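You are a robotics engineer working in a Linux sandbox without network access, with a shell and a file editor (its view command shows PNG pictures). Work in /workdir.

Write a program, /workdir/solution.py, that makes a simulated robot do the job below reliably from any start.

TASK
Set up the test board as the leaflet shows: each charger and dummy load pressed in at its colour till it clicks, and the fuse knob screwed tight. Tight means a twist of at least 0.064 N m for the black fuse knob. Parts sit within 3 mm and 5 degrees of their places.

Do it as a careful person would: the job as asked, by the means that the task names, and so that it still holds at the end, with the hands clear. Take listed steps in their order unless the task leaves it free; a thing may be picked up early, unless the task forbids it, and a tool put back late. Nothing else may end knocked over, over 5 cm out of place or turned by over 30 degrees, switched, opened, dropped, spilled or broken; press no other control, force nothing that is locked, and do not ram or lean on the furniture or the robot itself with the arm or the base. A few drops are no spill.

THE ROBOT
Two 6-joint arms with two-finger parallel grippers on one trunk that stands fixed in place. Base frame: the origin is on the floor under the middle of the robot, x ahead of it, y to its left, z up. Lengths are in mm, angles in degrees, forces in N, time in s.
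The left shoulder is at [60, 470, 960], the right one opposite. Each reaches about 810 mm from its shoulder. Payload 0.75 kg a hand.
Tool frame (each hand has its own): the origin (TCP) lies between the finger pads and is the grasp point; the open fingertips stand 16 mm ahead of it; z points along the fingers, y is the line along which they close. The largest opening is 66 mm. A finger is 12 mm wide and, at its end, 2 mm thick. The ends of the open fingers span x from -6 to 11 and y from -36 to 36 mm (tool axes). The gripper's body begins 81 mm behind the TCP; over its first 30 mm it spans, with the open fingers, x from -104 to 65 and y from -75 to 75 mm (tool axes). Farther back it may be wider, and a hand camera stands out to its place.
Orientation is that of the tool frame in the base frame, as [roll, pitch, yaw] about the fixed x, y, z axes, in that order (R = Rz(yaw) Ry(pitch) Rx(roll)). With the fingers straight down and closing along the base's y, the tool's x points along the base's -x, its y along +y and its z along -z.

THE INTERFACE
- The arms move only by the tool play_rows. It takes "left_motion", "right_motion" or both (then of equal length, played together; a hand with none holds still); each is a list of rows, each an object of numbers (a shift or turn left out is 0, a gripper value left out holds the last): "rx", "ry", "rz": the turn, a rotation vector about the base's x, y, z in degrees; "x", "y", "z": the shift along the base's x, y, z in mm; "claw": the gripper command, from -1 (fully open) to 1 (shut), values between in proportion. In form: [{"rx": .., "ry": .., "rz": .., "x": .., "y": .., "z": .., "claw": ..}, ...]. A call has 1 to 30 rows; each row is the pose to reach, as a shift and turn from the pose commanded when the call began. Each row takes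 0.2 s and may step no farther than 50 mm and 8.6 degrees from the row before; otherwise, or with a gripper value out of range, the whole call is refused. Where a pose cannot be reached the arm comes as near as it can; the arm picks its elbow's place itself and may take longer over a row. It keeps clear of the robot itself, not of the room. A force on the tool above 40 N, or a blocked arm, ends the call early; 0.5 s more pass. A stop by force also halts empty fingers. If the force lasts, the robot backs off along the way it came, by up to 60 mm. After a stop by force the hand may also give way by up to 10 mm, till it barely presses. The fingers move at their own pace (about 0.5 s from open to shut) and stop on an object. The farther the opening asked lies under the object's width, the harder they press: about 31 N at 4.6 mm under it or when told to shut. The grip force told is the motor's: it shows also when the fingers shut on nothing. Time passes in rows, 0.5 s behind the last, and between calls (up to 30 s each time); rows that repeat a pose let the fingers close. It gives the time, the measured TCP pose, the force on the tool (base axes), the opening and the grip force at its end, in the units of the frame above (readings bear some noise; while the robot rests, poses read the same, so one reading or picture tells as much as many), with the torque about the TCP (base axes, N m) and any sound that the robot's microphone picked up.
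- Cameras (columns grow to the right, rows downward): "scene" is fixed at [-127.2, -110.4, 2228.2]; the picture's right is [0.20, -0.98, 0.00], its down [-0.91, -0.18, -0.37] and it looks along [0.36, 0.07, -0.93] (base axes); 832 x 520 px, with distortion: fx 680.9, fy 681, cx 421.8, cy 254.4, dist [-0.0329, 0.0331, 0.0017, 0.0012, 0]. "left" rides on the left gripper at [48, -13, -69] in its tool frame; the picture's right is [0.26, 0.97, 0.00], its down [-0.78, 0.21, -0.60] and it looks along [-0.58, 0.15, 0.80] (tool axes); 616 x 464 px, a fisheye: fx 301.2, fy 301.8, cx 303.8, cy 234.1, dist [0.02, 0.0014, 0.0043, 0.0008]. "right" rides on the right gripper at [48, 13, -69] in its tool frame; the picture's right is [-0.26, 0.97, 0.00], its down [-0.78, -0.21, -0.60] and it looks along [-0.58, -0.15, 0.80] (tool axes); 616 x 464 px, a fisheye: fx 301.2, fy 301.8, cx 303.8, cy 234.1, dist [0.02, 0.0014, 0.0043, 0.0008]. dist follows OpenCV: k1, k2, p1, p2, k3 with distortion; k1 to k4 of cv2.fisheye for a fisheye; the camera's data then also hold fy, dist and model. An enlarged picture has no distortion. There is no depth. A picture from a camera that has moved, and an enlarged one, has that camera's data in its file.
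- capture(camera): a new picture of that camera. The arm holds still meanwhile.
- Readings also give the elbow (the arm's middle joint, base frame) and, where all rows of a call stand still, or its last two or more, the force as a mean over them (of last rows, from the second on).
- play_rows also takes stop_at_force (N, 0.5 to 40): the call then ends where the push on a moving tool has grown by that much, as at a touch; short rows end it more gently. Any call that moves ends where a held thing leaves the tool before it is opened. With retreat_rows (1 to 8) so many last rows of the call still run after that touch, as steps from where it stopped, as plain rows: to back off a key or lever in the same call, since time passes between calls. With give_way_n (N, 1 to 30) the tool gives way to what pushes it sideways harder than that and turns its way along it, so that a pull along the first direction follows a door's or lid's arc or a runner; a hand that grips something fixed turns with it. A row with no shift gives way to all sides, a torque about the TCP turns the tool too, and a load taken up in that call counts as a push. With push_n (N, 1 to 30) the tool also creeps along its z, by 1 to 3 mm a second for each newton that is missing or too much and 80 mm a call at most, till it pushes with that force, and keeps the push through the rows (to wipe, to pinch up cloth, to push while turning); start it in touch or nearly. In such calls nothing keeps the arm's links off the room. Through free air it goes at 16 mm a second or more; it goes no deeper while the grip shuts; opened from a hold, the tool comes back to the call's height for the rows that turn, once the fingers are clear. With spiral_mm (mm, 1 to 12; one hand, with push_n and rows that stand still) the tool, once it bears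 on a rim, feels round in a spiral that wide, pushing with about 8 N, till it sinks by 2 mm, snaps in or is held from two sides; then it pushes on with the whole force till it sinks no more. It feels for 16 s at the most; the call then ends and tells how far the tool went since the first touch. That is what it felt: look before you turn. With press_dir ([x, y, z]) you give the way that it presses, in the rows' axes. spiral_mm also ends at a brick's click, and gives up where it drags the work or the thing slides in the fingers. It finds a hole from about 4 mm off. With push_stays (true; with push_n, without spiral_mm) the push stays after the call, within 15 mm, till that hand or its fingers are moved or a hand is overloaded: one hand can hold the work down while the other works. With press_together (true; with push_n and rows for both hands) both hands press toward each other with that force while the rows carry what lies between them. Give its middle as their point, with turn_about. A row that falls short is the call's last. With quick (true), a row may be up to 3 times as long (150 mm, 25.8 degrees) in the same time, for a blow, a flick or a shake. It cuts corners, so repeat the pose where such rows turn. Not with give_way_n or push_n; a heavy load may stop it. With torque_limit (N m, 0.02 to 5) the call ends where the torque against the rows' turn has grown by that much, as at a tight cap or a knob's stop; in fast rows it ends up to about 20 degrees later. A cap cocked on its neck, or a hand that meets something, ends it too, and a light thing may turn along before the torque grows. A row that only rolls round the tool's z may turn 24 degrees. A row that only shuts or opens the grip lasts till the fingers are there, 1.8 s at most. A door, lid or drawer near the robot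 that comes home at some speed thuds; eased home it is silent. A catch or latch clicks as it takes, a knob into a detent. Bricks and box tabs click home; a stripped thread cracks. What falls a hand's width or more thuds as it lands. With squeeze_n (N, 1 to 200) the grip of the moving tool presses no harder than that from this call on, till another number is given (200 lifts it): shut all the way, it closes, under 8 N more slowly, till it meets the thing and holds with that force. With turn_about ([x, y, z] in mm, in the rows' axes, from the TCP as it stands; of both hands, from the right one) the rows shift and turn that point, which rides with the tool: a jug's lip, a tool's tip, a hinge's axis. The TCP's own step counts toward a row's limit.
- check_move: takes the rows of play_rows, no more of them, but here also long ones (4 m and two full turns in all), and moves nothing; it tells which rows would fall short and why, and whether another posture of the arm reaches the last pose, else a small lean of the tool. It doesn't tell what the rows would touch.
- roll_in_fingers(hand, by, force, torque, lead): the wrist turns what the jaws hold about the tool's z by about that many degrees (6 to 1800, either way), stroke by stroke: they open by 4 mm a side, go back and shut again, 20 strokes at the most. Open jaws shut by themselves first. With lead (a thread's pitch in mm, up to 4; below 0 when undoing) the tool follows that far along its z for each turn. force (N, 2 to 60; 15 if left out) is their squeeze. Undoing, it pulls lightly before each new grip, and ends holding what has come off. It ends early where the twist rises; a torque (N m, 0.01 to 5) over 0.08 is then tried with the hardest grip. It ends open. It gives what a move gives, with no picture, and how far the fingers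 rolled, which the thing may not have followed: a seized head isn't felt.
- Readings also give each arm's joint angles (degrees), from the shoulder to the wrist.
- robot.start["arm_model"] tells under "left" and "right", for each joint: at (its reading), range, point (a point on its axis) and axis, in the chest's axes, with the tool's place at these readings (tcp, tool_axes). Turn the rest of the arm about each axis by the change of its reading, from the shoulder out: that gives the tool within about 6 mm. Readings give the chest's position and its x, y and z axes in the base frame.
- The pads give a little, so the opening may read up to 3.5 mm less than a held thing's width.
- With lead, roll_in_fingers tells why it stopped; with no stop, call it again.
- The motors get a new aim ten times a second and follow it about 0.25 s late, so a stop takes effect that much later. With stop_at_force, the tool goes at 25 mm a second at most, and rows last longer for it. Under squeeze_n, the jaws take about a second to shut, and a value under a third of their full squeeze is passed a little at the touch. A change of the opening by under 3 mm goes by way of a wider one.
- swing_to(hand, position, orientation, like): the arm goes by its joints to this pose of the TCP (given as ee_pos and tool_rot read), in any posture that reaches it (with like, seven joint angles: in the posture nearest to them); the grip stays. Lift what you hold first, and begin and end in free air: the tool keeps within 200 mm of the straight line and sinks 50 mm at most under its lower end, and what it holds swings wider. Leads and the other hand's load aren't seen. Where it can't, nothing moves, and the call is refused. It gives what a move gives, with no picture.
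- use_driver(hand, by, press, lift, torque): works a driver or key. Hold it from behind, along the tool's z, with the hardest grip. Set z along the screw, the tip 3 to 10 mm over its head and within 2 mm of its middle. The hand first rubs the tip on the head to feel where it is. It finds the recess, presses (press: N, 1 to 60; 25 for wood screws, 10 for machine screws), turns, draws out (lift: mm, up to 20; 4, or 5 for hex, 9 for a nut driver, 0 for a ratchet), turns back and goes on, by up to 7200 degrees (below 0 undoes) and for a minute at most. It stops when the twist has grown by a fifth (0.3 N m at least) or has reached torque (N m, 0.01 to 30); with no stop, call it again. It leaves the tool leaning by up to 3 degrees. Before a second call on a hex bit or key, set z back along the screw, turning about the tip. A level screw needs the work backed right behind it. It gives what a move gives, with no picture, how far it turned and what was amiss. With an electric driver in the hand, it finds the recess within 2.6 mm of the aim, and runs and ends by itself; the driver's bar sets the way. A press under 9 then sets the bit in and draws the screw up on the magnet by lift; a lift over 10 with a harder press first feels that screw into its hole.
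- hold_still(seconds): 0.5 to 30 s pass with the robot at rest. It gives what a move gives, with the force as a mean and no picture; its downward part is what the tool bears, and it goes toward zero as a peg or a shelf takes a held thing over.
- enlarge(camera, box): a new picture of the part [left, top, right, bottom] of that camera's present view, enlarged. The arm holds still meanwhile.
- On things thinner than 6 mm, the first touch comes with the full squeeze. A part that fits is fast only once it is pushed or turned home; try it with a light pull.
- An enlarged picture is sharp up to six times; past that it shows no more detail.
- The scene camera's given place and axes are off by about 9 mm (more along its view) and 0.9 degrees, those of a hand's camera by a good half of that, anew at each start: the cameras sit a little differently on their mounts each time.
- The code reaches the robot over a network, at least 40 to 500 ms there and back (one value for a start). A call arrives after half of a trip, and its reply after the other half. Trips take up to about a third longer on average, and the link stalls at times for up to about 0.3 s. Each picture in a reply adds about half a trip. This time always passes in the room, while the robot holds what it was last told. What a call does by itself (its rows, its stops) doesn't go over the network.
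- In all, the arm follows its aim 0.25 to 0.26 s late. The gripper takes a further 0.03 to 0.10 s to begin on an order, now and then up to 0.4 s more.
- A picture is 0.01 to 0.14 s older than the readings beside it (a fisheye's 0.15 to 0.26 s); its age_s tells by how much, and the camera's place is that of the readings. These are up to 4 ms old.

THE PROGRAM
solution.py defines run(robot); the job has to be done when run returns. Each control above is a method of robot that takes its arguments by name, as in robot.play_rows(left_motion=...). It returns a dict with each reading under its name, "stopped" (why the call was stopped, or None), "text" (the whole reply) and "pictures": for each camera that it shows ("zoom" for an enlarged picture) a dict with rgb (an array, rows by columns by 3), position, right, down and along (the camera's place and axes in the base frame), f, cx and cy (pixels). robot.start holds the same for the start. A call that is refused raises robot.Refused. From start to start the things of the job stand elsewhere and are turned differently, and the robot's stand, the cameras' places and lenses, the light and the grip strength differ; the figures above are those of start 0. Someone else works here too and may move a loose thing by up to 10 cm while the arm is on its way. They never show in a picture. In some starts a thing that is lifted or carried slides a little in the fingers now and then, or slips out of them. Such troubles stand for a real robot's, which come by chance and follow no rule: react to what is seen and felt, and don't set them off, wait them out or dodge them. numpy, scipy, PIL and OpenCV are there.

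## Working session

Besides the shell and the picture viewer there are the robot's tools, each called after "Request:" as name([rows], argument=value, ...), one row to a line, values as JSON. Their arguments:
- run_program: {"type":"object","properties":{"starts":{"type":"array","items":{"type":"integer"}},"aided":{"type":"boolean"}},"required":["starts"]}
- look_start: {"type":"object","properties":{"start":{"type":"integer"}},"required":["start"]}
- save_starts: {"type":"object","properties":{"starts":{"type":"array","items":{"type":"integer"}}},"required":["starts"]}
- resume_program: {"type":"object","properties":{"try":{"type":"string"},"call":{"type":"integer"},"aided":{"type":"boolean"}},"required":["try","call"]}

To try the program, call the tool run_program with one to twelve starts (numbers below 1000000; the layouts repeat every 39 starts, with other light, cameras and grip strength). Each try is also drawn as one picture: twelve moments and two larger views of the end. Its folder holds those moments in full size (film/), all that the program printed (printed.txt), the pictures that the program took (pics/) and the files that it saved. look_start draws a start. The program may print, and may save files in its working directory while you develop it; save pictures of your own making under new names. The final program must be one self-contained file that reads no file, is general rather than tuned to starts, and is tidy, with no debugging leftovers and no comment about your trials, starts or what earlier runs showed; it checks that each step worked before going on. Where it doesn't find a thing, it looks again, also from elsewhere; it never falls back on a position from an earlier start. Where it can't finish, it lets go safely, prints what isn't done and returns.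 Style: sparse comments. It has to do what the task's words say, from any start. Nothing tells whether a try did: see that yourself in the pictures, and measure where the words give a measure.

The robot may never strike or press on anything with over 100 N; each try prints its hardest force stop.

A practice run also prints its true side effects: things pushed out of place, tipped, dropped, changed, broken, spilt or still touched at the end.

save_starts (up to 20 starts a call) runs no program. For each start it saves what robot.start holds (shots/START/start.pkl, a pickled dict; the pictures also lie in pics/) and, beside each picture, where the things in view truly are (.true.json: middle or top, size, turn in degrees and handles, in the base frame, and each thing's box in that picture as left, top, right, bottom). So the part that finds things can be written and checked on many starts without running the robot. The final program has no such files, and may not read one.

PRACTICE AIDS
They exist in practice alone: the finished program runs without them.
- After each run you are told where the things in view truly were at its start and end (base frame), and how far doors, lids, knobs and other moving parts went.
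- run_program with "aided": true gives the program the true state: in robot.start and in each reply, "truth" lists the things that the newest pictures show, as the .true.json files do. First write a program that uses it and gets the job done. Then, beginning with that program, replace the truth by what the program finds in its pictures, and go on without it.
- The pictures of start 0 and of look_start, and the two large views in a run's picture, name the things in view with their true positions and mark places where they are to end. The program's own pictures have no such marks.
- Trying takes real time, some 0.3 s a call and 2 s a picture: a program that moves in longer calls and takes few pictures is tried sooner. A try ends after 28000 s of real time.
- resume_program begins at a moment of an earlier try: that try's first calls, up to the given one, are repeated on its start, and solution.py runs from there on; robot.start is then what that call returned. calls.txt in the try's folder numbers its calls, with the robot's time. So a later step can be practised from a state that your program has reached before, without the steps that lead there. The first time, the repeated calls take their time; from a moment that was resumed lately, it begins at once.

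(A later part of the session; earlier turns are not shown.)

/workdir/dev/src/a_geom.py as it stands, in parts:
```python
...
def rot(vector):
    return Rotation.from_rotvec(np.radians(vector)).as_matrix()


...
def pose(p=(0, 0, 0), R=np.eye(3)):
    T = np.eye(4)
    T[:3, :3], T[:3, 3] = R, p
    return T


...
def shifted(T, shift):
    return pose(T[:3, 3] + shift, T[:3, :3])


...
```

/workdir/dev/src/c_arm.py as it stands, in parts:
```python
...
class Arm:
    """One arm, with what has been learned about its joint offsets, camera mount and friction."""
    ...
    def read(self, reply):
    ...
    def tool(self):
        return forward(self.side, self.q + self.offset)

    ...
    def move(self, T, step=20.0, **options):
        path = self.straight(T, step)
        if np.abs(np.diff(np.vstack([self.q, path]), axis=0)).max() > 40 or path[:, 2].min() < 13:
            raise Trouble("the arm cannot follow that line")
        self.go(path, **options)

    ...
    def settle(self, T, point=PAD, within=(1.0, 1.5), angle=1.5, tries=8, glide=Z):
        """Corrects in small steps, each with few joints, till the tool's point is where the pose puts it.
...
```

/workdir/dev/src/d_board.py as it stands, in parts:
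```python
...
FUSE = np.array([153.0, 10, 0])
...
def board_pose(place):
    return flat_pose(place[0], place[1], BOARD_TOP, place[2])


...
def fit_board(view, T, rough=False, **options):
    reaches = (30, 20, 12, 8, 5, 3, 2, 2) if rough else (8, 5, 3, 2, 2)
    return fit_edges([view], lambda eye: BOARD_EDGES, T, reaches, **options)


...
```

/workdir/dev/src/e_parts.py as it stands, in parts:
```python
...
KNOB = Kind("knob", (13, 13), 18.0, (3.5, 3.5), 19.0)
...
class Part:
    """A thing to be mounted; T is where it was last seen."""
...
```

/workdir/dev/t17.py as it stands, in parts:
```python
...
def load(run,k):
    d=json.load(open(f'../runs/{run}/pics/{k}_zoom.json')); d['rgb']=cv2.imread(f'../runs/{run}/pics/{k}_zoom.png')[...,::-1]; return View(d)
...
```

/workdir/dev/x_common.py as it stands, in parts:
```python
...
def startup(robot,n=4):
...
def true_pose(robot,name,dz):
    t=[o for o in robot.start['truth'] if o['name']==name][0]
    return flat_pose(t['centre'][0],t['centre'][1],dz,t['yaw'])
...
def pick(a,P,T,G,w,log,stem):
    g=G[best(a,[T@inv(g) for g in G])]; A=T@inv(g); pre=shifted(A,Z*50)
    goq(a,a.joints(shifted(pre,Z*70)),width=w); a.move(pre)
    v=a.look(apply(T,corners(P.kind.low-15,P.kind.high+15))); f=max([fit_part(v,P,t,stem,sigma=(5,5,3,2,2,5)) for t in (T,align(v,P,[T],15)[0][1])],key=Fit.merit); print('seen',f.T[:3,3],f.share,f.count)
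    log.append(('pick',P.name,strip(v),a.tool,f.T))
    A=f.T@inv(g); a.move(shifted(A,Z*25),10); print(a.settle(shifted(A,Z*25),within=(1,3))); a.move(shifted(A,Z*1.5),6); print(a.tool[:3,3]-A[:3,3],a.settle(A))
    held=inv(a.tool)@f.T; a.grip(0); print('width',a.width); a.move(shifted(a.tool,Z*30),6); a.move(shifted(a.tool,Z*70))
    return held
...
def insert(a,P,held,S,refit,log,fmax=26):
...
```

```bash
cd /workdir/dev; cat src/d_board.py src/e_parts.py
```

```text
# ---------------------------------------------------------------- colours

def tints(rgb):
    """Warmth, coolness and lightness as logarithms, so that shade changes only the last."""
    logs = np.log(rgb + 3.0)
    return np.stack([logs[..., 0] - logs[..., 1], logs[..., 2] - logs[..., 1], logs[..., 1]], -1)


def guess_white(rgb):
    """How white would look in a picture, judged from the wood of the bench."""
    t = tints(rgb.reshape(-1, 3))
    wood = t[(t[:, 0] > 0.15) & (t[:, 0] < 0.6) & (t[:, 1] < -0.7) & (t[:, 2] > 3.3)]
    warm, _, light = np.median(wood, 0) if len(wood) > 1500 else (0.3, 0, 4.4)
    return np.array([warm - 0.45, 0.12, light + 0.55])


def colour_maps(rgb, white):
    """Masks of the materials on the bench."""
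    warm, cool, light = np.moveaxis(tints(rgb) - (guess_white(rgb) if white is None else white), -1, 0)
    neutral = (np.abs(warm) < 0.3) & (cool > -0.16) & (cool < 0.35)
    return {"red": (warm > 0.8) & (cool > -0.6),
            "green": (warm < -0.12) & (cool < -0.25),
            "blue": (warm < -0.25) & (cool > 0.42),
            "yellow": (warm < 0.32) & (warm > -0.05) & (cool < -0.72),
            "white": neutral & (light > np.where(cool - warm < 0.16, -1.05, -0.4)),
            "grey": neutral & (cool - warm >= 0.16) & (light > -1.5) & (light <= -0.4),
            "black": (light < -1.15) & (np.abs(warm) < 0.35) & (cool > -0.4) & (cool < 0.4),
            "bench": (warm >= 0.32) & (warm < 0.8) & (cool < -0.72),
            "block": (warm > 0.1) & (warm < 0.4) & (cool > -0.55) & (cool < -0.16) & (light > -1.3)}


class Plan:
    """A view laid flat on a level, as a grid over the base frame's x (rows) and y (columns)."""

    def __init__(self, view, z, low, high, cell):
        self.low, self.cell = np.array(low, float), cell
        x, y = np.meshgrid(*(np.arange(a, b, cell) for a, b in zip(low, high)), indexing="ij")
        self.points = np.stack([x, y, 0 * x + z], -1)
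        pixels = view.project(self.points)
        self.seen = view.free(pixels) & ((self.points - view.eye) @ view.T[:3, 2] > 10)
        self.rgb = sample(view.image(0.6), pixels)
        self.maps = {name: m & self.seen for name, m in colour_maps(self.rgb, view.white).items()}

    def matches(self, paint, radius, yaws, keep):
        """The best places (x, y, yaw) for a flat pattern; paint(x, y) gives each material's weights."""
        n = int(radius / self.cell)
        x, y = np.meshgrid(*[np.arange(-n, n + 1) * self.cell] * 2, indexing="ij")
        scores = []
        for c, s in zip(np.cos(np.radians(yaws)), np.sin(np.radians(yaws))):
            pattern = paint(c * x + s * y, c * y - s * x)
            scores.append(sum(cv2.filter2D(self.maps[name].astype(np.float32), -1, weights.astype(np.float32),
                                           borderType=cv2.BORDER_CONSTANT) for name, weights in pattern.items()))
        scores, found = np.array(scores), []
        for _ in range(keep):
            k, i, j = np.unravel_index(scores.argmax(), scores.shape)
            found.append((np.r_[self.points[i, j, :2], yaws[k]], scores[k, i, j]))
            m = int(25 / self.cell)
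            scores[np.abs(wrap(yaws - yaws[k])) < 15, max(i - m, 0):i + m, max(j - m, 0):j + m] = -1
        return found


# ---------------------------------------------------------------- the board

BOARD_HALF, BOARD_TOP = np.array([189.8, 55.0]), TABLE + 45
SOCKETS = {colour: np.array([-150.0 + 60 * i, 10, 0]) for i, colour in enumerate(COLOURS)}
FUSE = np.array([153.0, 10, 0])
BOARD_BOX = corners((*-BOARD_HALF, -45), (*BOARD_HALF, 0))
BOARD_EDGES = np.vstack(
    [rectangle((0, 0, 0), BOARD_HALF, 3, 6), circle(FUSE - 0.1, 15.8, 30, -1) * (1, 1, 0, 1, 1, 1, 1, 1)]
    + [part for s in SOCKETS.values() for part in (
        rectangle(s - 0.11 * Y, (24.26, 20.3), 6, 3, 1), rectangle(s - 36.13 * Y, (24.49, 7.5), 2.5, 3),
        circle(s - 9.5 * X, 3.15, 10, -1), circle(s + 9.5 * X, 3.15, 10, -1))])


def board_pose(place):
    return flat_pose(place[0], place[1], BOARD_TOP, place[2])


def place_of(T):
    return np.r_[T[:2, 3], heading(T[:3, 0])]


def paint_board(x, y):
    pattern = {c: (np.abs(x - s[0]) < 24) & (np.abs(y + 26) < 7.5) for c, s in SOCKETS.items()}
    pattern["white"] = pattern["white"] | np.any([(np.abs(x - s[0]) < 24) & (np.abs(y - 10) < 20) for s in SOCKETS.values()], 0)
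    pattern["grey"] = (np.abs(x) < BOARD_HALF[0]) & (np.abs(y) < BOARD_HALF[1]) & ~np.any(list(pattern.values()), 0)
    return {name: m / m.sum() * (0.25 if name in ("white", "grey") else 0.125) for name, m in pattern.items()}


def fit_board(view, T, rough=False, **options):
    reaches = (30, 20, 12, 8, 5, 3, 2, 2) if rough else (8, 5, 3, 2, 2)
    return fit_edges([view], lambda eye: BOARD_EDGES, T, reaches, **options)


def white_of(view, T):
    """How white looks in a view, taken from the plates of the sockets."""
    pixels = view.project(apply(T, np.vstack([rectangle(s, (21, 17), 3, 6)[:, :3] for s in SOCKETS.values()])))
    return np.median(tints(sample(view.image(1.0), pixels[view.free(pixels)][None])[0]), 0)


def search_board(view, near=None, **options):
    """The best fit of the board anywhere on the bench, or around a place where it should be."""
    if near is None:
        plan, yaws = Plan(view, BOARD_TOP, (100, -500), (950, 600), 4.0), np.arange(0, 360, 4.0)
    else:
        plan, yaws = Plan(view, BOARD_TOP, near[:2] - 320, near[:2] + 320, 4.0), near[2] + np.arange(-42, 43, 3.0)
    fits = [fit_board(view, board_pose(place), True, **options) for place, _ in plan.matches(paint_board, 200, yaws, 3)]
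    return max(fits, key=Fit.merit)


def calibrate(arms, sightings, place):
    """Fits the arms' joint offsets and camera mounts to sightings (arm, view, board in the camera); returns the board's place."""
    def misses(x):
        B, out = board_pose(place + x[:3]), [x[:3] / (20, 20, 1.2)]
        for arm, own in zip(arms, x[3:].reshape(-1, 12)):
            out.append(own / (2, 0.5, 0.5, 3, 3, 3, 5, 5, 5, 0.4, 0.4, 0.4))
            mount = pose(own[6:9], rot(own[9:]))
            for view, seen in [s[1:] for s in sightings if s[0] is arm]:
                found = forward(arm.side, view.q + own[:6]) @ view.told @ mount @ seen
                out.append(np.r_[(found[:3, 3] - B[:3, 3]) / 0.3, rotvec(found[:3, :3] @ B[:3, :3].T) / 0.1])
        return np.concatenate(out)
    result = least_squares(misses, np.zeros(3 + 12 * len(arms)), loss="soft_l1", f_scale=2.0)
    for arm, own in zip(arms, result.x[3:].reshape(-1, 12)):
        arm.offset, arm.mount = own[:6], pose(own[6:9], rot(own[9:]))
    return place + result.x[:3], result.cost

# ---------------------------------------------------------------- the parts

OUTLINE, CREASE, STEM, PORT, FIN = range(5)


def with_sense(edges, eye, middle):
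    """Marks on which side of each edge the middle of its solid lies."""
    edges[:, 6] = np.sign((np.cross(eye - edges[:, :3], edges[:, 3:6]) * (middle - edges[:, :3])).sum(1))
    return edges


def box_edges(eye, low, high, radius, step):
    """The edges of a rounded box that show from the eye."""
    middle, half = (np.array(high) + low) / 2, (np.array(high) - low) / 2
    found = [np.zeros((0, 8))]
    for k, a, b in itertools.product(range(3), (-1, 1), (-1, 1)):
        along, u, v = np.eye(3)[[k, k - 2, k - 1]] * [[1], [a], [b]]
        centre = middle + (u + v) * (half - radius)
        sight = eye - centre
        showing = [sight @ face > radius for face in (u, v)]
        if any(showing):
            out = unit(u + v if all(showing) else u * (sight @ v) - v * (sight @ u))
            centre = centre + radius * out * np.sign(out @ (u + v))
            reach = along * (half[k] - radius - 0.5)
            found.append(line(centre - reach, centre + reach, step, 0, CREASE if all(showing) else OUTLINE))
    return with_sense(np.vstack(found), eye, middle)


def rod_edges(eye, foot, radius, length, step):
    """The two sides of an upright rod, and those parts of its rims that show from the eye."""
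    side = unit(np.cross(Z, eye - foot))
    lean = min(radius / max(norm((eye - foot)[:2]), 1e-3), 1)
    found = [line(p + Z * 0.5, p + Z * (length - 0.5), step) for p in
             foot + radius * (np.outer((-1, 1), side) * np.sqrt(1 - lean ** 2) + np.cross(side, Z) * lean) if lean < 0.9]
    for end, facing in ((foot, eye[2] < foot[2]), (foot + Z * length, eye[2] > foot[2] + length)):
        rim = circle(end, radius, int(6.3 * radius / step))
        near = ((eye - rim[:, :3]) * (rim[:, :3] - end)).sum(1) > 0
        rim[:, 7] = np.where(near & facing, CREASE, OUTLINE)
        found.append(rim[facing | near])
    return with_sense(np.vstack(found), eye, foot + Z * length / 2)


def behind_box(eye, points, low, high):
    rays = points - eye
    ends = (np.array([low, high])[:, None] - eye) / np.where(np.abs(rays) < 1e-9, 1e-9, rays)
    enter, leave = ends.min(0).max(1), ends.max(0).min(1)
    return (enter < leave) & (enter < 1) & (leave > 0)


class Kind:
    """The shape of a part. Its frame lies in the middle of the face that seats, with z up and x along the wider side."""

    def __init__(self, name, half, height, stem_half, stem):
        self.name, self.half, self.height, self.stem = name, np.array(half, float), height, stem
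        self.low, self.high = np.r_[-self.half, 0], np.r_[self.half, height]
        self.middle, self.tip = Z * height / 2, -Z * stem
        self.body = corners(self.low, self.high)
        if name == "knob":
            self.body = np.vstack([circle(Z * z, half[0], 16)[:, :3] for z in (0, height)])
        self.stem_box = corners((-stem_half[0], -stem_half[1], -stem), (*stem_half, 0))
        self.hull = np.vstack([self.body, self.stem_box])

    def fins(self, eye):
        """The rims of a load's cooling fins, which are brighter than the gaps between them."""
        rims = np.vstack([rectangle(Z * (z + 0.7 * up), self.half, 1.5, 3.0, -up, FIN) for z in range(15, 32, 4) for up in (-1, 1)][1:])
        return rims[(unit(eye - rims[:, :3]) * np.cross(rims[:, 3:6], Z)).sum(1) > 0.3]

    def edges(self, eye, stem=True):
        if self.name == "knob":
            body = rod_edges(eye, Z * 0.3, 12.9, self.height - 0.6, 1.5)
            extra = [rod_edges(eye, -8 * Z, 5, 8, 1.5), rod_edges(eye, self.tip, 2.5, self.stem - 8, 1.5)]
        elif self.name == "load":
            body = np.vstack([box_edges(eye, self.low, (*self.half, 12), 1.2, 1.0), box_edges(eye, (*-self.half, 34), self.high, 1.0, 1.0)])
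            body = body[(body[:, 7] == OUTLINE) & ~behind_box(eye, body[:, :3], self.low + (0.5, 0.5, 13), self.high - 0.5)]
            body = np.vstack([body, self.fins(eye)])
            extra = [box_edges(eye, *self.stem_box[[0, -1]], 0.3, 1.2)]
        else:
            body = box_edges(eye, self.low, self.high, 0.3, 2.0)
            extra = [rod_edges(eye, X * x + self.tip, 2, self.stem, 1.8) for x in (-9.5, 9.5)]
            if eye[2] > self.height + 10:
                body = np.vstack([body, rectangle(Z * self.height, (6.6, 3.6), 2.5, 1.0, 0, PORT)])
        if not stem:
            return body
        extra = np.vstack(extra)
        extra[:, 7] = STEM
        return np.vstack([body, extra[~behind_box(eye, extra[:, :3], self.low - 0.3, self.high)]])


CHARGER = Kind("charger", (18, 12), 44.0, (11.5, 2), 19.0)
LOAD = Kind("load", (11, 7), 38.0, (4.15, 1.25), 6.5)
KNOB = Kind("knob", (13, 13), 18.0, (3.5, 3.5), 19.0)


def painted(view, kind, T, origin, size, k):
    """The coloured surface of a part, drawn k times as large as in the view."""
    canvas = np.zeros((size, size), np.uint8)
    layers = [(kind.body, 1)]
    if kind is LOAD:
        layers = [(corners((*-kind.half, a), (*kind.half, b)), ink) for a, b, ink in ((0, 12, 1), (14, 34, 0), (34, 38, 1))]
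        layers = layers if apply(inv(T), view.eye)[2] > 20 else layers[::-1]
    for points, ink in layers:
        cv2.fillConvexPoly(canvas, np.round((view.outline(apply(T, points)) - origin) * k * 8).astype(np.int32), ink, shift=3)
    return canvas


def align(view, part, guesses, span, level=True):
    """Slides each guessed pose over the patch of the part's colour; returns (score, pose), best first."""
    kind, found = part.kind, []
    anchor = apply(guesses[0], kind.middle)
    k, half = 1.3 / view.scale(anchor), int(1.3 * norm(kind.high - kind.middle)) + 10
    corner = view.project(anchor) - (half + int(1.3 * span)) / k
    evidence = (2 * view.material(part.colour).astype(np.float32) - 1) * (view.hidden == 0)
    window = cv2.warpAffine(cv2.GaussianBlur(evidence, (0, 0), max(0.5 / k, 0.3)), np.c_[k * np.eye(2), -k * corner],
                            (2 * (half + int(1.3 * span)),) * 2)
    for T in guesses:
        middle = apply(T, kind.middle)
        inner = painted(view, kind, T, view.project(middle) - half / k, 2 * half, k)
        ring = cv2.dilate(inner, np.ones((9, 9), np.uint8)) - inner
        template = inner / max(inner.sum(), 1) * 0.6 - ring / max(ring.sum(), 1) * 0.4
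        _, score, _, best = cv2.minMaxLoc(cv2.matchTemplate(window, template.astype(np.float32), cv2.TM_CCORR))
        ray = view.ray(corner + (np.array(best) + half) / k)
        normal = Z if level else ray
        found.append((score, shifted(T, view.eye + ray * ((middle - view.eye) @ normal) / (ray @ normal) - middle)))
    return sorted(found, key=lambda item: -item[0])


def fit_part(view, part, T, stem=True, **options):
    """Fits a part's outline to the patch of its colour, then all its edges to the picture."""
    def outline(eye):
        edges = part.kind.edges(eye, False)
        return edges[edges[:, 7] == OUTLINE]

    def everything(eye):
        edges = part.kind.edges(eye, stem)
        edges[:, 6] *= edges[:, 7] == FIN
        return edges
    options.setdefault("prior", T)
    reaches = [r for r in (26, 17, 11, 7) if r < 2.5 * view.scale(T[:3, 3])]
    snug = fit_edges([view.stencil(part.colour)], outline, T, reaches + [5], **options).T
    return max(fit_edges([view], everything, snug, reaches[-2:] + [5, 3, 2, 2], **options),
               fit_edges([view], everything, T, reaches + [5, 3, 2, 2], **options), key=Fit.merit)


def fit_held(view, part, tool, held):
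    """The pose of a part between the fingers, which may have slid or swung about their closing line."""
    view = view.unhidden()
    T, pad, y = tool @ held, apply(tool, PAD), tool[:3, 1]
    ranked = align(view, part, [shifted(turned(T, y * swing, pad), tool[:3, 2] * slide)
                                for swing in (0, -8, 8, -16, 16, -26, 26) for slide in (0, -4, 4)], 10, False)
    options = dict(sigma=(6, 1.5, 6, 2, 12, 2), axes=tool[:3, :3], prior=T)
    fits = [fit_part(view, part, guess, **options) for guess in [T] + [guess for _, guess in ranked[:4]]]
    return max(fits, key=Fit.merit), ranked[0][0]


class Part:
    """A thing to be mounted; T is where it was last seen."""

    def __init__(self, kind, colour):
        self.kind, self.colour, self.name = kind, colour, colour + " " + kind.name
        self.T, self.done = None, False
```

```bash
cd /workdir/dev; cat x_common.py e7.py; cat build.sh lib.py viz.py lay.py out.sh show.py
```

```text
import pickle
np.set_printoptions(precision=2,suppress=True,linewidth=200)
def park_q(arm):
    return arm.joints(pose(shoulder(arm.side) + (190, 0, 40), tool_axes(0)))
def goq(arm,q,**k):
    n=int(np.abs(q-arm.q).max()/7)+2
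    s=arm.follow(np.linspace(arm.q,q,n)[1:],**k)
    if s: print('STOP',s)
def viewpoints(arm,target,distance,n,rng):
    yaw=heading(target-shoulder(arm.side))+rng.uniform(-70,70,n)
    R=tool_axes(yaw,rng.uniform(0,40,n),rng.uniform(-110,110,n))
    T=np.tile(np.eye(4),(n,1,1)); T[:,:3,:3]=R
    aim=unit(Z+1.2*arm.camera[:3,2])
    T[:,:3,3]=target-np.einsum('nij,nj->ni',R,arm.camera[:3,3]+aim*rng.uniform(*distance,n)[:,None])
    return T
def startup(robot,n=4):
    arms=[Arm(robot,s) for s in SIDES]
    for a in arms:
        a.anchor(); print('anchor',a.command-a.q); goq(a,park_q(a))
    whole=View(robot.start['pictures']['scene'])
    v=View(robot.enlarge(camera='scene',box=zoom_box(whole,corners((250,-250,795),(850,350,795)),100))['pictures']['zoom'])
    f=search_board(v,sigma=(40,40,15,1.5,1.5,10)); place=place_of(f.T); print('scene',place,f.T[2,3],f.share,f.count)
    rng=np.random.default_rng(0); S=[]
    for a in arms:
        B=board_pose(place)
        T=viewpoints(a,B[:3,3],(230,330),3000,rng)
        T=T[a.reaches(T,6)&(T[:,2,3]>940)&(T[:,0,3]<600)]; Q=a.joints(T); print(len(T))
        chosen=[np.argmax(norm(Q-Q.mean(0)))]
        while len(chosen)<n: chosen.append(np.argmax(np.min([norm(Q-Q[c]) for c in chosen],0)))
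        for c in sorted(chosen,key=lambda c:Q[c,5]):
            goq(a,Q[c]); v=a.look(apply(B,BOARD_BOX*1.2)); f=search_board(v,place,sigma=(30,30,15,5,5,5))
            print(a.side,Q[c],a.q-Q[c],place_of(f.T),f.T[2,3],round(f.share,2),f.count)
            if f.share>.75: S.append((a,v,inv(v.T)@f.T)); a.white=white_of(v,f.T); print(a.white,guess_white(v.rgb))
        goq(a,park_q(a))
    place,cost=calibrate(arms,S,place); print('place',place,cost)
    for a in arms: print(a.offset,a.mount[:3,3],rotvec(a.mount[:3,:3]))
    return arms,place
def strip(v):
    return dict(rgb=v.rgb,f=v.f[0],cx=v.centre[0],cy=v.centre[1],position=v.eye,right=v.T[:3,0],down=v.T[:3,1],along=v.T[:3,2])

def true_pose(robot,name,dz):
    t=[o for o in robot.start['truth'] if o['name']==name][0]
    return flat_pose(t['centre'][0],t['centre'][1],dz,t['yaw'])
def grasp(c,theta,flip,h):
    z=rot(c*theta)@-Z; y=c*flip; R=np.array([np.cross(y,z),y,z]).T
    return inv(pose(Z*h-R@PAD,R))
def best(arm,Ts):
    q=arm.joints(np.array(Ts)); m=np.minimum(q-JOINT_LOW,JOINT_HIGH-q).min(1)-np.abs(q[:,5])*.01; print('joints',q[m.argmax()]); return int(m.argmax())
def pick(a,P,T,G,w,log,stem):
    g=G[best(a,[T@inv(g) for g in G])]; A=T@inv(g); pre=shifted(A,Z*50)
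    goq(a,a.joints(shifted(pre,Z*70)),width=w); a.move(pre)
    v=a.look(apply(T,corners(P.kind.low-15,P.kind.high+15))); f=max([fit_part(v,P,t,stem,sigma=(5,5,3,2,2,5)) for t in (T,align(v,P,[T],15)[0][1])],key=Fit.merit); print('seen',f.T[:3,3],f.share,f.count)
    log.append(('pick',P.name,strip(v),a.tool,f.T))
    A=f.T@inv(g); a.move(shifted(A,Z*25),10); print(a.settle(shifted(A,Z*25),within=(1,3))); a.move(shifted(A,Z*1.5),6); print(a.tool[:3,3]-A[:3,3],a.settle(A))
    held=inv(a.tool)@f.T; a.grip(0); print('width',a.width); a.move(shifted(a.tool,Z*30),6); a.move(shifted(a.tool,Z*70))
    return held
def inhand(a,P,held,v,log):
    f,sc=fit_held(v,P,a.tool,held); H=inv(a.tool)@f.T
    print('held',H[:3,3],'moved',H[:3,3]-held[:3,3],rotvec(H[:3,:3]@held[:3,:3].T),f.share,f.count,sc); log.append(('held',P.name,strip(v),a.tool,f.T)); return H
def insert(a,P,held,S,refit,log,fmax=26):
    Ss=[S,S@pose(R=rot(Z*180))]; k=best(a,[s@inv(held) for s in Ss]); S=Ss[k]; K=P.kind
    up=lambda d:shifted(S,Z*(K.stem+d))@inv(held)
    goq(a,a.joints(up(80))); a.move(up(25)); v=a.look(np.vstack([apply(a.tool@held,K.hull),apply(S,corners((-45,-45,0),(45,45,0)))]))
    held=inhand(a,P,held,v,log); v.hide(apply(a.tool@held,K.body),4); S2=refit(a,v)@(pose(R=rot(Z*180*k))); print('seat moved',S2[:3,3]-S[:3,3]); S=S2
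    def say(tag):
        e=inv(S)@a.tool@held; print(tag,apply(e,K.tip)-K.tip,rotvec(e[:3,:3]),'F',a.force,'lag',a.command-a.q-a.lead(a.q),a.reply['stopped'],a.sounds,a.width,a.reply['time_s']); a.sounds=[]
        log.append(('f',a.side,a.q,a.command,a.force,a.torque))
    glide=jacobian(a.side,a.q+a.offset,S[:3,3])[:3,1]; rate=-glide[2]; glide=glide/glide[2]
    H=shifted(up(0),glide*3.5); a.move(shifted(H,Z*4),6); say('near'); print(a.settle(H,apply(held,K.tip),(.5,1.5),1.3,12,glide)); say('above')
    h=apply(a.tool@held,K.tip)[2]-S[2,3]
    a.go([a.q+np.eye(6)[1]*(h+3)/rate*t for t in (.3,.6,1)],learn=False); say('in')
    a.go(a.straight(shifted(a.tool,Z*(S[2,3]-(a.tool@held)[2,3])),3),learn=False); say('down'); base=a.command.copy(); pt=apply(S,K.middle)
    for f in range(4,fmax,3):
        s=a.play([base+a.strain(-Z*f,pt)]*3); t=a.reply['text']; say(f)
        if s or 'heard' in t: break
    a.play([a.q+a.lead(a.q)]*3); say('eased')
    a.grip(a.width+10); say('open'); a.move(shifted(a.tool,Z*45),10); a.move(shifted(a.tool,Z*50))
    return S
def run(robot):
    arms,place=startup(robot,3); L,R=arms; log=[]; B=board_pose(place); print('=====')
    def on_board(c):
        def refit(a,v):
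            f=fit_board(v,B,True,sigma=(5,5,3,1,1,2)); print('board',place_of(f.T),f.T[2,3],f.share,f.count,f.spread); log.append(('board','',strip(v),a.tool,f.T)); return f.T@pose(c)
        return refit
    try:
        P=Part(CHARGER,'green'); held=pick(L,P,true_pose(robot,'green charger',776),[grasp(X,t,f,28) for f in(1,-1) for t in (40,-40)],46,log,False)
        S=insert(L,P,held,B@pose(SOCKETS['green']),on_board(SOCKETS['green']),log)
        goq(L,park_q(L))
        Q=Part(LOAD,'green'); held=pick(R,Q,true_pose(robot,'green dummy load',776),[grasp(Y,t,f,22) for f in(1,-1) for t in (25,-25)],30,log,False)
        def on_charger(a,v):
            C=B@pose(SOCKETS['green']); f=max([fit_part(v,P,t,False,sigma=(3,3,3,1,1,2)) for t in (C,align(v,P,[C],8)[0][1])],key=Fit.merit); print('charger',f.T[:3,3],f.share,f.count,f.spread); log.append(('pick',P.name,strip(v),a.tool,f.T)); return f.T@pose(Z*44)
        insert(R,Q,held,B@pose(SOCKETS['green']+Z*44),on_charger,log)
        N=Part(KNOB,'black'); T=true_pose(robot,'black fuse knob',776); held=pick(R,N,T,[pose((0,0,20.5),rot(Y*180)@rot(Z*a)) for a in (0,90,180,270)],40,log,False)
        insert(R,N,held,B@pose(FUSE),on_board(FUSE),log,6)
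    finally:
        pickle.dump((log,[(a.offset,a.mount,a.white) for a in arms],place),open('log.pkl','wb'))
#!/bin/bash
# build.sh [experiment.py]
cd /workdir/dev; cat src/*.py $1 > ../solution.py; python3 -m py_compile ../solution.py && wc -l ../solution.py
import glob,pickle,json,time
for _f in sorted(glob.glob('/workdir/dev/src/*.py')): exec(compile(open(_f).read(),_f,'exec'))
exec(open('/workdir/dev/viz.py').read())
np.set_printoptions(precision=2,suppress=True,linewidth=200)
import cv2, numpy as np
def draw(view, model, T, gain=1.5, im=None, col=(0,255,255)):
    if im is None: im=cv2.convertScaleAbs(view.rgb[...,::-1],alpha=gain)
    e=model(apply(inv(T),view.eye))
    for u in view.project(apply(T,e[:,:3])):
        if view.inside(u): cv2.circle(im,tuple(np.round(u*8).astype(int)),8,col if view.free(u) else (255,0,255),-1,cv2.LINE_AA,3)
    return im
def sheet(ims,cols,name='/workdir/v/a.png',size=None):
    size=size or ims[0].shape[1::-1]
    ims=[i if i.shape[1::-1]==tuple(size) else cv2.resize(i,tuple(size),interpolation=cv2.INTER_AREA) for i in ims]
    while len(ims)%cols: ims.append(ims[0]*0)
    cv2.imwrite(name,np.vstack([np.hstack(ims[i:i+cols]) for i in range(0,len(ims),cols)]))
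import json,glob
def truth(s):
    out={}
    for c in ('scene','left','right'):
        for t in json.load(open(f'/workdir/shots/{s}/pics/000_{c}.true.json'))['things']: out.setdefault(t['name'],t)
    return out
#!/bin/bash
cd /workdir; d=$(ls -d runs/* | tail -1); echo $d; sed -n '/=====/,$p' $d/printed.txt | cut -c1-${1:-210}
exec(open('lib.py').read()); import sys
run=sorted(glob.glob('../runs/*'))[-1] if len(sys.argv)<2 or sys.argv[1]=='-' else glob.glob('../runs/%s*'%sys.argv[1])[0]
log,cal,place=pickle.load(open(run+'/log.pkl','rb')); ims=[]
KINDS=dict(charger=CHARGER,load=LOAD,knob=KNOB)
for l in log:
    if l[0] in('pick','held','board'):
        v=View(l[2]); m=(lambda e:BOARD_EDGES) if l[0]=='board' else KINDS[l[1].split()[1]].edges
        ims.append(draw(v,m,l[4],1.7))
if len(sys.argv)>2: ims=[ims[int(i)] for i in sys.argv[2].split(',')]
sheet(ims,4,size=(450,450))
```

View /workdir/start0/pics/000_scene.png

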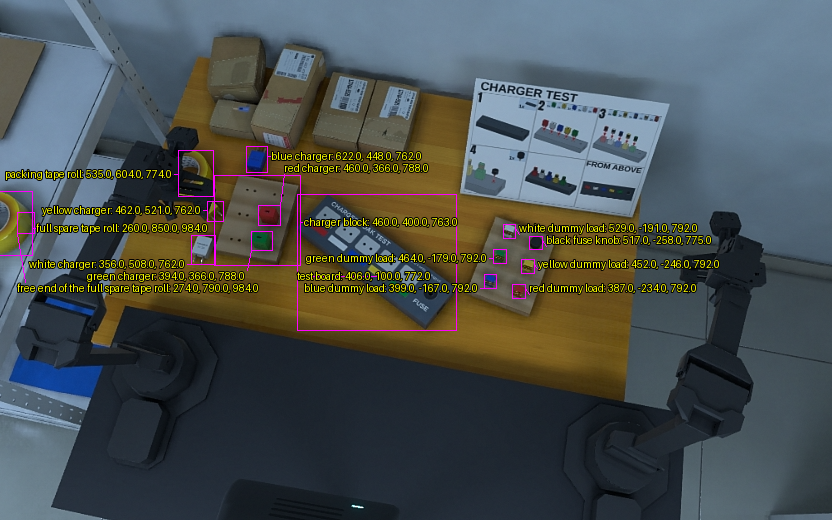

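```bash
cd /workdir; ls runs; ls runs/013_start0; tail -5 runs/013_start0/calls.txt | cut -c1-200; cat dev/e8.py; python3 -c "
import json
d=json.load(open('shots/0/pics/000_scene.true.json'))
print(d.keys())
for t in d['things']: print(t)
"
```

```text
002_start1
004_start0
005_start0
006_start0
007_start0
007_start12
007_start2
008_start0
009_start0
010_start0
011_start0
012_start0
013_start0
calls.txt
film
film.png
log.pkl
pics
printed.txt
solution.py
94 225.8 s play_rows
95 227.3 s play_rows
96 229.1 s play_rows
97 231.2 s play_rows
98 232.8 s play_rows
def run(robot):
    a=Arm(robot,'left'); a.anchor(); rng=np.random.default_rng(1); log=[]
    for T in (pose((380,30,900),tool_axes(-50,0,40)),pose((380,330,900),tool_axes(30,40,10))):
        goq(a,a.joints(T)); q0=a.q.copy(); c=a.command.copy(); way=np.ones(6); seq=[]
        for k in range(90):
            way=np.where(rng.random(6)<.1,-way,way); way=np.where(np.abs(a.q-q0)>1.2,-np.sign(a.q-q0),way)
            c=c+way*rng.choice([0,.05,.1,.2,.4,.8],6); n=int(rng.choice([1,2,4]))
            a.play([c]*n); q1=a.q.copy(); r=a.reply
            if k%5==0: a.read(robot.hold_still(seconds=1.0))
            seq.append((c.copy(),q1,a.q.copy(),n,r['left_joint angles'],r['left_ee_pos']))
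        log.append(seq)
    pickle.dump(log,open('log.pkl','wb'))
dict_keys(['time_s', 'things'])
{'name': 'test board', 'centre': [406.0, 100.0, 772.0], 'size': [380.0, 110.0, 45.0], 'yaw': -117.0, 'tilt': 0, 'foot_top_z': [750.0, 795.0], 'box': [297, 194, 456, 330]}
{'name': 'red charger', 'centre': [460.0, 366.0, 788.0], 'size': [36.0, 24.0, 63.0], 'yaw': -90.0, 'tilt': 0, 'foot_top_z': [757.0, 820.0], 'box': [258, 205, 280, 225]}
{'name': 'red dummy load', 'centre': [387.0, -234.0, 792.0], 'size': [22.0, 14.0, 44.0], 'yaw': -101.0, 'tilt': 0, 'foot_top_z': [769.0, 814.0], 'box': [512, 284, 525, 298]}
{'name': 'white charger', 'centre': [356.0, 508.0, 762.0], 'size': [36.0, 24.0, 63.0], 'yaw': 87.0, 'tilt': 90, 'foot_top_z': [750.0, 774.0], 'box': [191, 235, 215, 264]}
{'name': 'white dummy load', 'centre': [529.0, -191.0, 792.0], 'size': [22.0, 14.0, 44.0], 'yaw': -101.0, 'tilt': 0, 'foot_top_z': [769.0, 814.0], 'box': [503, 224, 515, 238]}
{'name': 'blue charger', 'centre': [622.0, 448.0, 762.0], 'size': [36.0, 24.0, 63.0], 'yaw': 88.0, 'tilt': 90, 'foot_top_z': [750.0, 774.0], 'box': [246, 146, 267, 172]}
{'name': 'blue dummy load', 'centre': [399.0, -167.0, 792.0], 'size': [22.0, 14.0, 44.0], 'yaw': -101.0, 'tilt': 0, 'foot_top_z': [769.0, 814.0], 'box': [484, 274, 496, 288]}
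{'name': 'yellow charger', 'centre': [462.0, 521.0, 762.0], 'size': [36.0, 24.0, 63.0], 'yaw': 148.0, 'tilt': 90, 'foot_top_z': [750.0, 774.0], 'box': [207, 201, 223, 221]}
{'name': 'yellow dummy load', 'centre': [452.0, -246.0, 792.0], 'size': [22.0, 14.0, 44.0], 'yaw': -101.0, 'tilt': 0, 'foot_top_z': [769.0, 814.0], 'box': [521, 259, 534, 273]}
{'name': 'green charger', 'centre': [394.0, 366.0, 788.0], 'size': [36.0, 24.0, 63.0], 'yaw': -90.0, 'tilt': 0, 'foot_top_z': [757.0, 820.0], 'box': [251, 231, 272, 250]}
{'name': 'green dummy load', 'centre': [464.0, -179.0, 792.0], 'size': [22.0, 14.0, 44.0], 'yaw': -101.0, 'tilt': 0, 'foot_top_z': [769.0, 814.0], 'box': [493, 249, 506, 263]}
{'name': 'black fuse knob', 'centre': [517.0, -258.0, 775.0], 'size': [26.0, 26.0, 37.0], 'yaw': -101.0, 'tilt': 0, 'foot_top_z': [757.0, 794.0], 'box': [529, 236, 542, 249]}
{'name': 'charger block', 'centre': [460.0, 400.0, 763.0], 'size': [150.0, 200.0, 26.0], 'yaw': -90.0, 'tilt': 0, 'foot_top_z': [750.0, 776.0], 'box': [214, 175, 300, 265]}
{'name': 'free end of the full spare tape roll', 'centre': [274.0, 790.0, 984.0], 'moves': 'turns', 'axis': [0.0, 0.0, -1.0], 'pivot': [260.0, 790.0, 984.0], 'now': 0.0, 'shut_open': [-10.0, 178.0], 'box': [17, 212, 34, 233]}
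{'name': 'packing tape roll', 'centre': [535.0, 604.0, 774.0], 'size': [120.0, 120.0, 48.0], 'yaw': -77.0, 'tilt': 0, 'foot_top_z': [750.0, 798.0], 'box': [178, 150, 213, 196]}
{'name': 'full spare tape roll', 'centre': [260.0, 850.0, 984.0], 'size': [120.0, 120.0, 48.0], 'yaw': -90.0, 'tilt': 0, 'foot_top_z': [960.0, 1008.0], 'box': [-7, 191, 32, 255]}
```

```bash
cd /workdir; cat runs/013_start0/printed.txt | cut -c1-230 | tail -22; python3 - <<'E'
import pickle,numpy as np
log,cal,place=pickle.load(open('runs/013_start0/log.pkl','rb'))
print(place)
for c in cal: print([np.round(x,4).tolist() for x in c])
print([l for l in log if l[0]=='f'][-1])
E
tail -16 runs/013_start0/calls.txt
```

```text
in [-0.39  0.43  4.42] [-0.04 -0.45 -0.15] F [-0.9 -2.2  1.9] lag [ 0.06  0.71  0.13 -0.19  0.19  0.22] None [] 12.5 174.6
down [-0.89  0.31  1.27] [ 0.15 -0.28  0.11] F [ 1.2 -0.1  4.6] lag [-0.05  0.85  0.45  0.08 -0.02 -0.14] None [] 12.5 176.0
4 [-1.34  0.04 -0.37] [0.15 0.03 0.06] F [-2.1 -3.   7.4] lag [-0.08  1.48  0.49  0.03  0.95 -0.18] None ['snap'] 12.5 177.5
eased [-1.41 -0.27 -0.5 ] [0.07 0.03 0.09] F [ 2.2  3.1 -1.1] lag [ 0.01 -0.02  0.02 -0.15 -0.01  0.12] None [] 12.5 178.9
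open [-1.83 -0.25 -0.29] [0.07 0.13 0.1 ] F [ 1.3  3.  -0.6] lag [ 0.01 -0.02  0.03 -0.17  0.08  0.14] None [] 23.0 180.8
joints [22.49 41.46 78.43  3.99 63.02 37.64]
seen [ 523.48 -251.47  774.21] 0.8588235294117647 73
0.9592554415523012
[-0.44  0.43  1.14] 0.7669660929028244
width 24.5
joints [ 53.92  42.29  72.51   3.86  67.97 -95.56]
held [-0.02  0.66 19.57] moved [ 0.57  0.95 -2.06] [ 0.49 -2.27  0.02] 0.7263157894736842 69 0.5156379342079163
board [ 406.54  103.55 -116.15] 795.6803370866122 0.7560975609756098 62 [0.17 0.09 0.59 0.27 0.21 0.07]
seat moved [ 0.21 -0.45  0.18]
near [-0.44 -0.75 24.59] [-0.03  0.38  0.19] F [-0.8 -1.1  1. ] lag [ 0.31  0.62  0.42 -0.11 -0.25  0.46] None [] 24.5 216.7
0.33745115690234756
above [ 0.91 -0.29 22.18] [ 0.08  0.26 -0.1 ] F [-2.7 -3.6 -2. ] lag [-0.02 -0.   -0.47 -0.01 -0.03 -0.02] None [] 24.5 220.5
in [-0.5  -0.36 17.21] [ 0.11  0.76 -0.08] F [-4.9 -5.7  0.9] lag [ 0.02  0.81 -0.01  0.03  0.05  0.02] None [] 24.5 222.1
down [ 0.19 -0.14  4.04] [ 0.15  0.45 -0.05] F [0.  0.2 8. ] lag [ 0.01  1.13  0.43 -0.09 -0.37  0.41] None [] 24.5 224.4
4 [ 0.17 -0.33  4.06] [ 0.06  0.45 -0.15] F [ 0.9  2.4 12.9] lag [-0.01  1.74  0.72  0.05 -0.36  0.25] None [] 24.5 225.8
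eased [-0.26 -0.31  4.15] [ 0.06  0.55 -0.06] F [-3.2 -4.2 -2. ] lag [-0.    0.01  0.    0.01 -0.11  0.09] None [] 24.5 227.3
open [ 0.01 -0.4   4.45] [ 0.05  0.55 -0.06] F [-0.3 -0.5 -0.7] lag [ 0.   -0.02  0.12  0.01 -0.2   0.1 ] None [] 34.4 229.1
[ 406.36739627  103.98978384 -116.16147768]
[[1.3593, -0.0838, 0.0359, -1.3248, 1.0451, -0.4533], [[1.0, -0.0015, 0.0032, 7.4284], [0.0015, 1.0, 0.008, -0.0536], [-0.0033, -0.008, 1.0, 5.5609], [0.0, 0.0, 0.0, 1.0]], [-0.1662999987602234, 0.12790000438690186, 4.861000061035156]]
[[2.3957, -0.0508, -0.0496, -3.9851, -2.8048, -1.7515], [[1.0, 0.0021, -0.001, 4.8868], [-0.0021, 1.0, -0.0026, 5.0864], [0.001, 0.0026, 1.0, 5.3128], [0.0, 0.0, 0.0, 1.0]], [-0.13369999825954437, 0.09359999746084213, 4.627699851989746]]
('f', 'right', array([ 55.01626354,  42.63889307,  71.36018544,   0.99471049,
        69.35536822, -93.29339401]), array([ 54.9577361 ,  41.30014947,  70.80768027,   0.9515641 ,
        69.24658568, -93.24970721]), array([-0.3, -0.5, -0.7]), array([-0.12,  0.04, -0.02]))
83 201.8 s play_rows
84 208.6 s play_rows
85 211.8 s play_rows
86 213.6 s play_rows
87 213.9 s enlarge
88 216.7 s play_rows
89 218.0 s play_rows
90 219.2 s play_rows
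91 220.5 s play_rows
92 222.1 s play_rows
93 224.4 s play_rows
94 225.8 s play_rows
95 227.3 s play_rows
96 229.1 s play_rows
97 231.2 s play_rows
98 232.8 s play_rows
```

```bash
cd /workdir/dev; cat > e9.py <<'E'
def resumed(robot,side,offset,mount):
    robot.start.setdefault('pictures',{})
    robot.start['pictures'][side]=robot.capture(camera=side)['pictures'][side]
    a=Arm(robot,side); a.offset=np.array(offset); a.mount=np.array(mount); return a
def run(robot):
    a=resumed(robot,'right',[2.3957, -0.0508, -0.0496, -3.9851, -2.8048, -1.7515],[[1.0, 0.0021, -0.001, 4.8868], [-0.0021, 1.0, -0.0026, 5.0864], [0.001, 0.0026, 1.0, 5.3128], [0.0, 0.0, 0.0, 1.0]])
    print('=====',a.tool[:3,3],a.q)
    for k in range(5):
        r=robot.roll_in_fingers(hand='right',by=360,force=15,torque=0.08,lead=1.5); a.read(r)
        print([l for l in r['text'].splitlines() if not l.startswith('left')], a.tool[:3,3], [k for k in r if not k.startswith(('left','right'))])
        if r['stopped']: break
E
./build.sh "x_common.py e9.py"
```

```text
909 ../solution.py
```

Request:
resume_program(try="013_start0", call=96)

```text
start 0: the program ran to its end; ended at 236 s after 2 calls; force stops 0; side effects: soak fuse is still touched; picture: runs/014_start0/film.png
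truly, at the start (base frame, mm): test board middle [406.0, 100.0, 772.0], turned -117.0 degrees; red charger middle [460.0, 366.0, 788.0], turned -90.0 degrees; red dummy load middle [387.0, -234.0, 792.0], turned -101.0 degrees; white charger middle [356.0, 508.0, 762.0], turned 87.0 degrees; white dummy load middle [529.0, -191.0, 792.0], turned -101.0 degrees; blue charger middle [622.0, 448.0, 762.0], turned 88.0 degrees; blue dummy load middle [399.0, -167.0, 792.0], turned -101.0 degrees; yellow charger middle [462.0, 521.0, 762.0], turned 148.0 degrees; yellow dummy load middle [452.0, -246.0, 792.0], turned -101.0 degrees; green charger middle [394.0, 366.0, 788.0], turned -90.0 degrees; green dummy load middle [464.0, -179.0, 792.0], turned -101.0 degrees; black fuse knob middle [517.0, -258.0, 775.0], turned -101.0 degrees; charger block middle [460.0, 400.0, 763.0], turned -90.0 degrees; free end of the full spare tape roll middle [274.0, 790.0, 984.0], turned to 0.0 degrees (shut -10.0, open 178.0); packing tape roll middle [535.0, 604.0, 774.0], turned -77.0 degrees; full spare tape roll middle [260.0, 850.0, 984.0], turned -90.0 degrees
truly, at the end (base frame, mm): test board middle [406.0, 100.0, 772.0], turned -117.0 degrees; red charger middle [459.0, 367.0, 788.0], turned -90.0 degrees; red dummy load middle [387.0, -234.0, 792.0], turned -101.0 degrees; white charger middle [356.0, 508.0, 762.0], turned 87.0 degrees; white dummy load middle [529.0, -191.0, 792.0], turned -101.0 degrees; blue charger middle [622.0, 448.0, 762.0], turned 88.0 degrees; blue dummy load middle [399.0, -167.0, 792.0], turned -101.0 degrees; yellow charger middle [462.0, 521.0, 762.0], turned 148.0 degrees; yellow dummy load middle [452.0, -246.0, 792.0], turned -101.0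 degrees; green charger middle [374.0, 16.0, 808.0], turned 63.0 degrees; green dummy load middle [374.0, 16.0, 857.0], turned -114.0 degrees; black fuse knob middle [346.0, -41.0, 799.0], turned 55.0 degrees; load block middle [458.0, -212.0, 763.0], turned -101.0 degrees; free end of the full spare tape roll middle [274.0, 790.0, 984.0], turned to 0.0 degrees (shut -10.0, open 178.0); charger block middle [459.0, 401.0, 763.0], turned -91.0 degrees; full spare tape roll middle [260.0, 850.0, 984.0], turned -90.0 degrees
truly, parts that move: free end of the full spare tape roll turns from -10 (shut) to 178 (open) degrees: 0 at the start, 0 to 0 on the way, 0 at the end; gashed adapter box lid turns from 0 (shut) to 170 (open) degrees: -0 at the start, -0 to -0 on the way, -0 at the end; small flat box lid turns from 0 (shut) to 170 (open) degrees: -0 at the start, -0 to -0 on the way, -0 at the end
===== [348.49 -36.78 818.  ] [ 54.98  42.68  71.53   1.02  68.95 -93.14]
['time_s: 236.3', 'right_ee_pos: [349.6, -51.2, 818.0]', 'right_tool_rot: [176.5, -1.0, -65.1]', 'right_ft_force: [-3.3, -3.4, 0.0]', 'right_ft_torque: [0.09, -0.11, 0.04]', 'right_gripper_width: 24.9', 'right_grip_force: 12.8', 'right_joint angles: [55.0, 42.8, 0.0, 71.3, 0.9, 69.4, -60.3]', 'right_elbow: [201.9, -265.4, 1140.2]', 'chest position: [-0.0, 0.1, 959.9]', 'chest axes: [[1.0, 0.0, 0.0], [0.0, 1.0, 0.0], [0.0, 0.0, 1.0]]', 'heard: pop', 'fingers rolled: 8.0', 'strokes: 2', 'stopped: it has come off its thread and is still held'] [348.16 -37.72 818.54] ['stopped', 'text', 'time_s', 'chest position', 'chest axes', 'heard', 'fingers rolled', 'strokes', 'pictures']
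```

View /workdir/runs/014_start0/film.png

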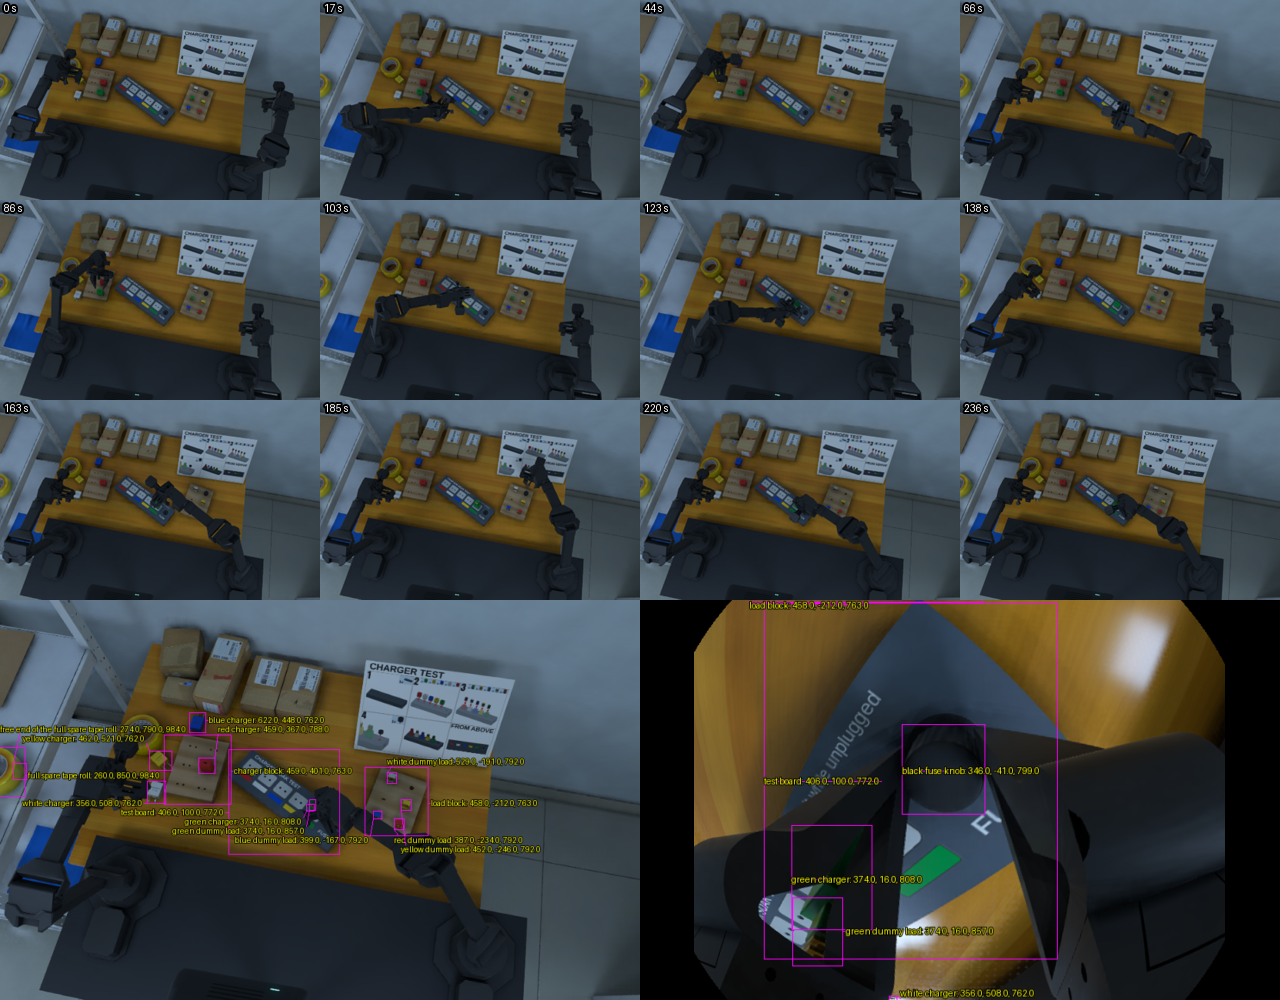

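```bash
cd /workdir/dev; cat > e10.py <<'E'
def run(robot):
    arms,place=startup(robot,3); L,R=arms; log=[]; B=board_pose(place); print('=====')
    def on_board(c):
        def refit(a,v):
            f=fit_board(v,B,True,sigma=(5,5,3,1,1,2)); return f.T@pose(c)
        return refit
    N=Part(KNOB,'black'); T=true_pose(robot,'black fuse knob',776); held=pick(R,N,T,[pose((0,0,20.5),rot(Y*180)@rot(Z*a)) for a in (0,90,180,270)],40,log,False)
    insert(R,N,held,B@pose(FUSE),on_board(FUSE),log,6)
    a=R; print(a.offset.tolist(),a.mount.tolist())
    A=shifted(a.tool,-Z*95); a.move(shifted(A,Z*20)); a.move(A,6); a.settle(A)
    print('=====')
    def tr():
        t=[o for o in robot.capture(camera='right')['truth'] if 'knob' in o['name']]; print(t)
    tr()
    for k in range(6):
        r=robot.roll_in_fingers(hand='right',by=180,force=15,torque=0.08,lead=1.5); a.read(r)
        print([l for l in r['text'].splitlines() if not l.startswith(('left','chest','right_ee','right_tool','right_elb'))], a.tool[:3,3]); tr()
        if r['stopped']: break
E
./build.sh "x_common.py e10.py"
```

```text
916 ../solution.py
```

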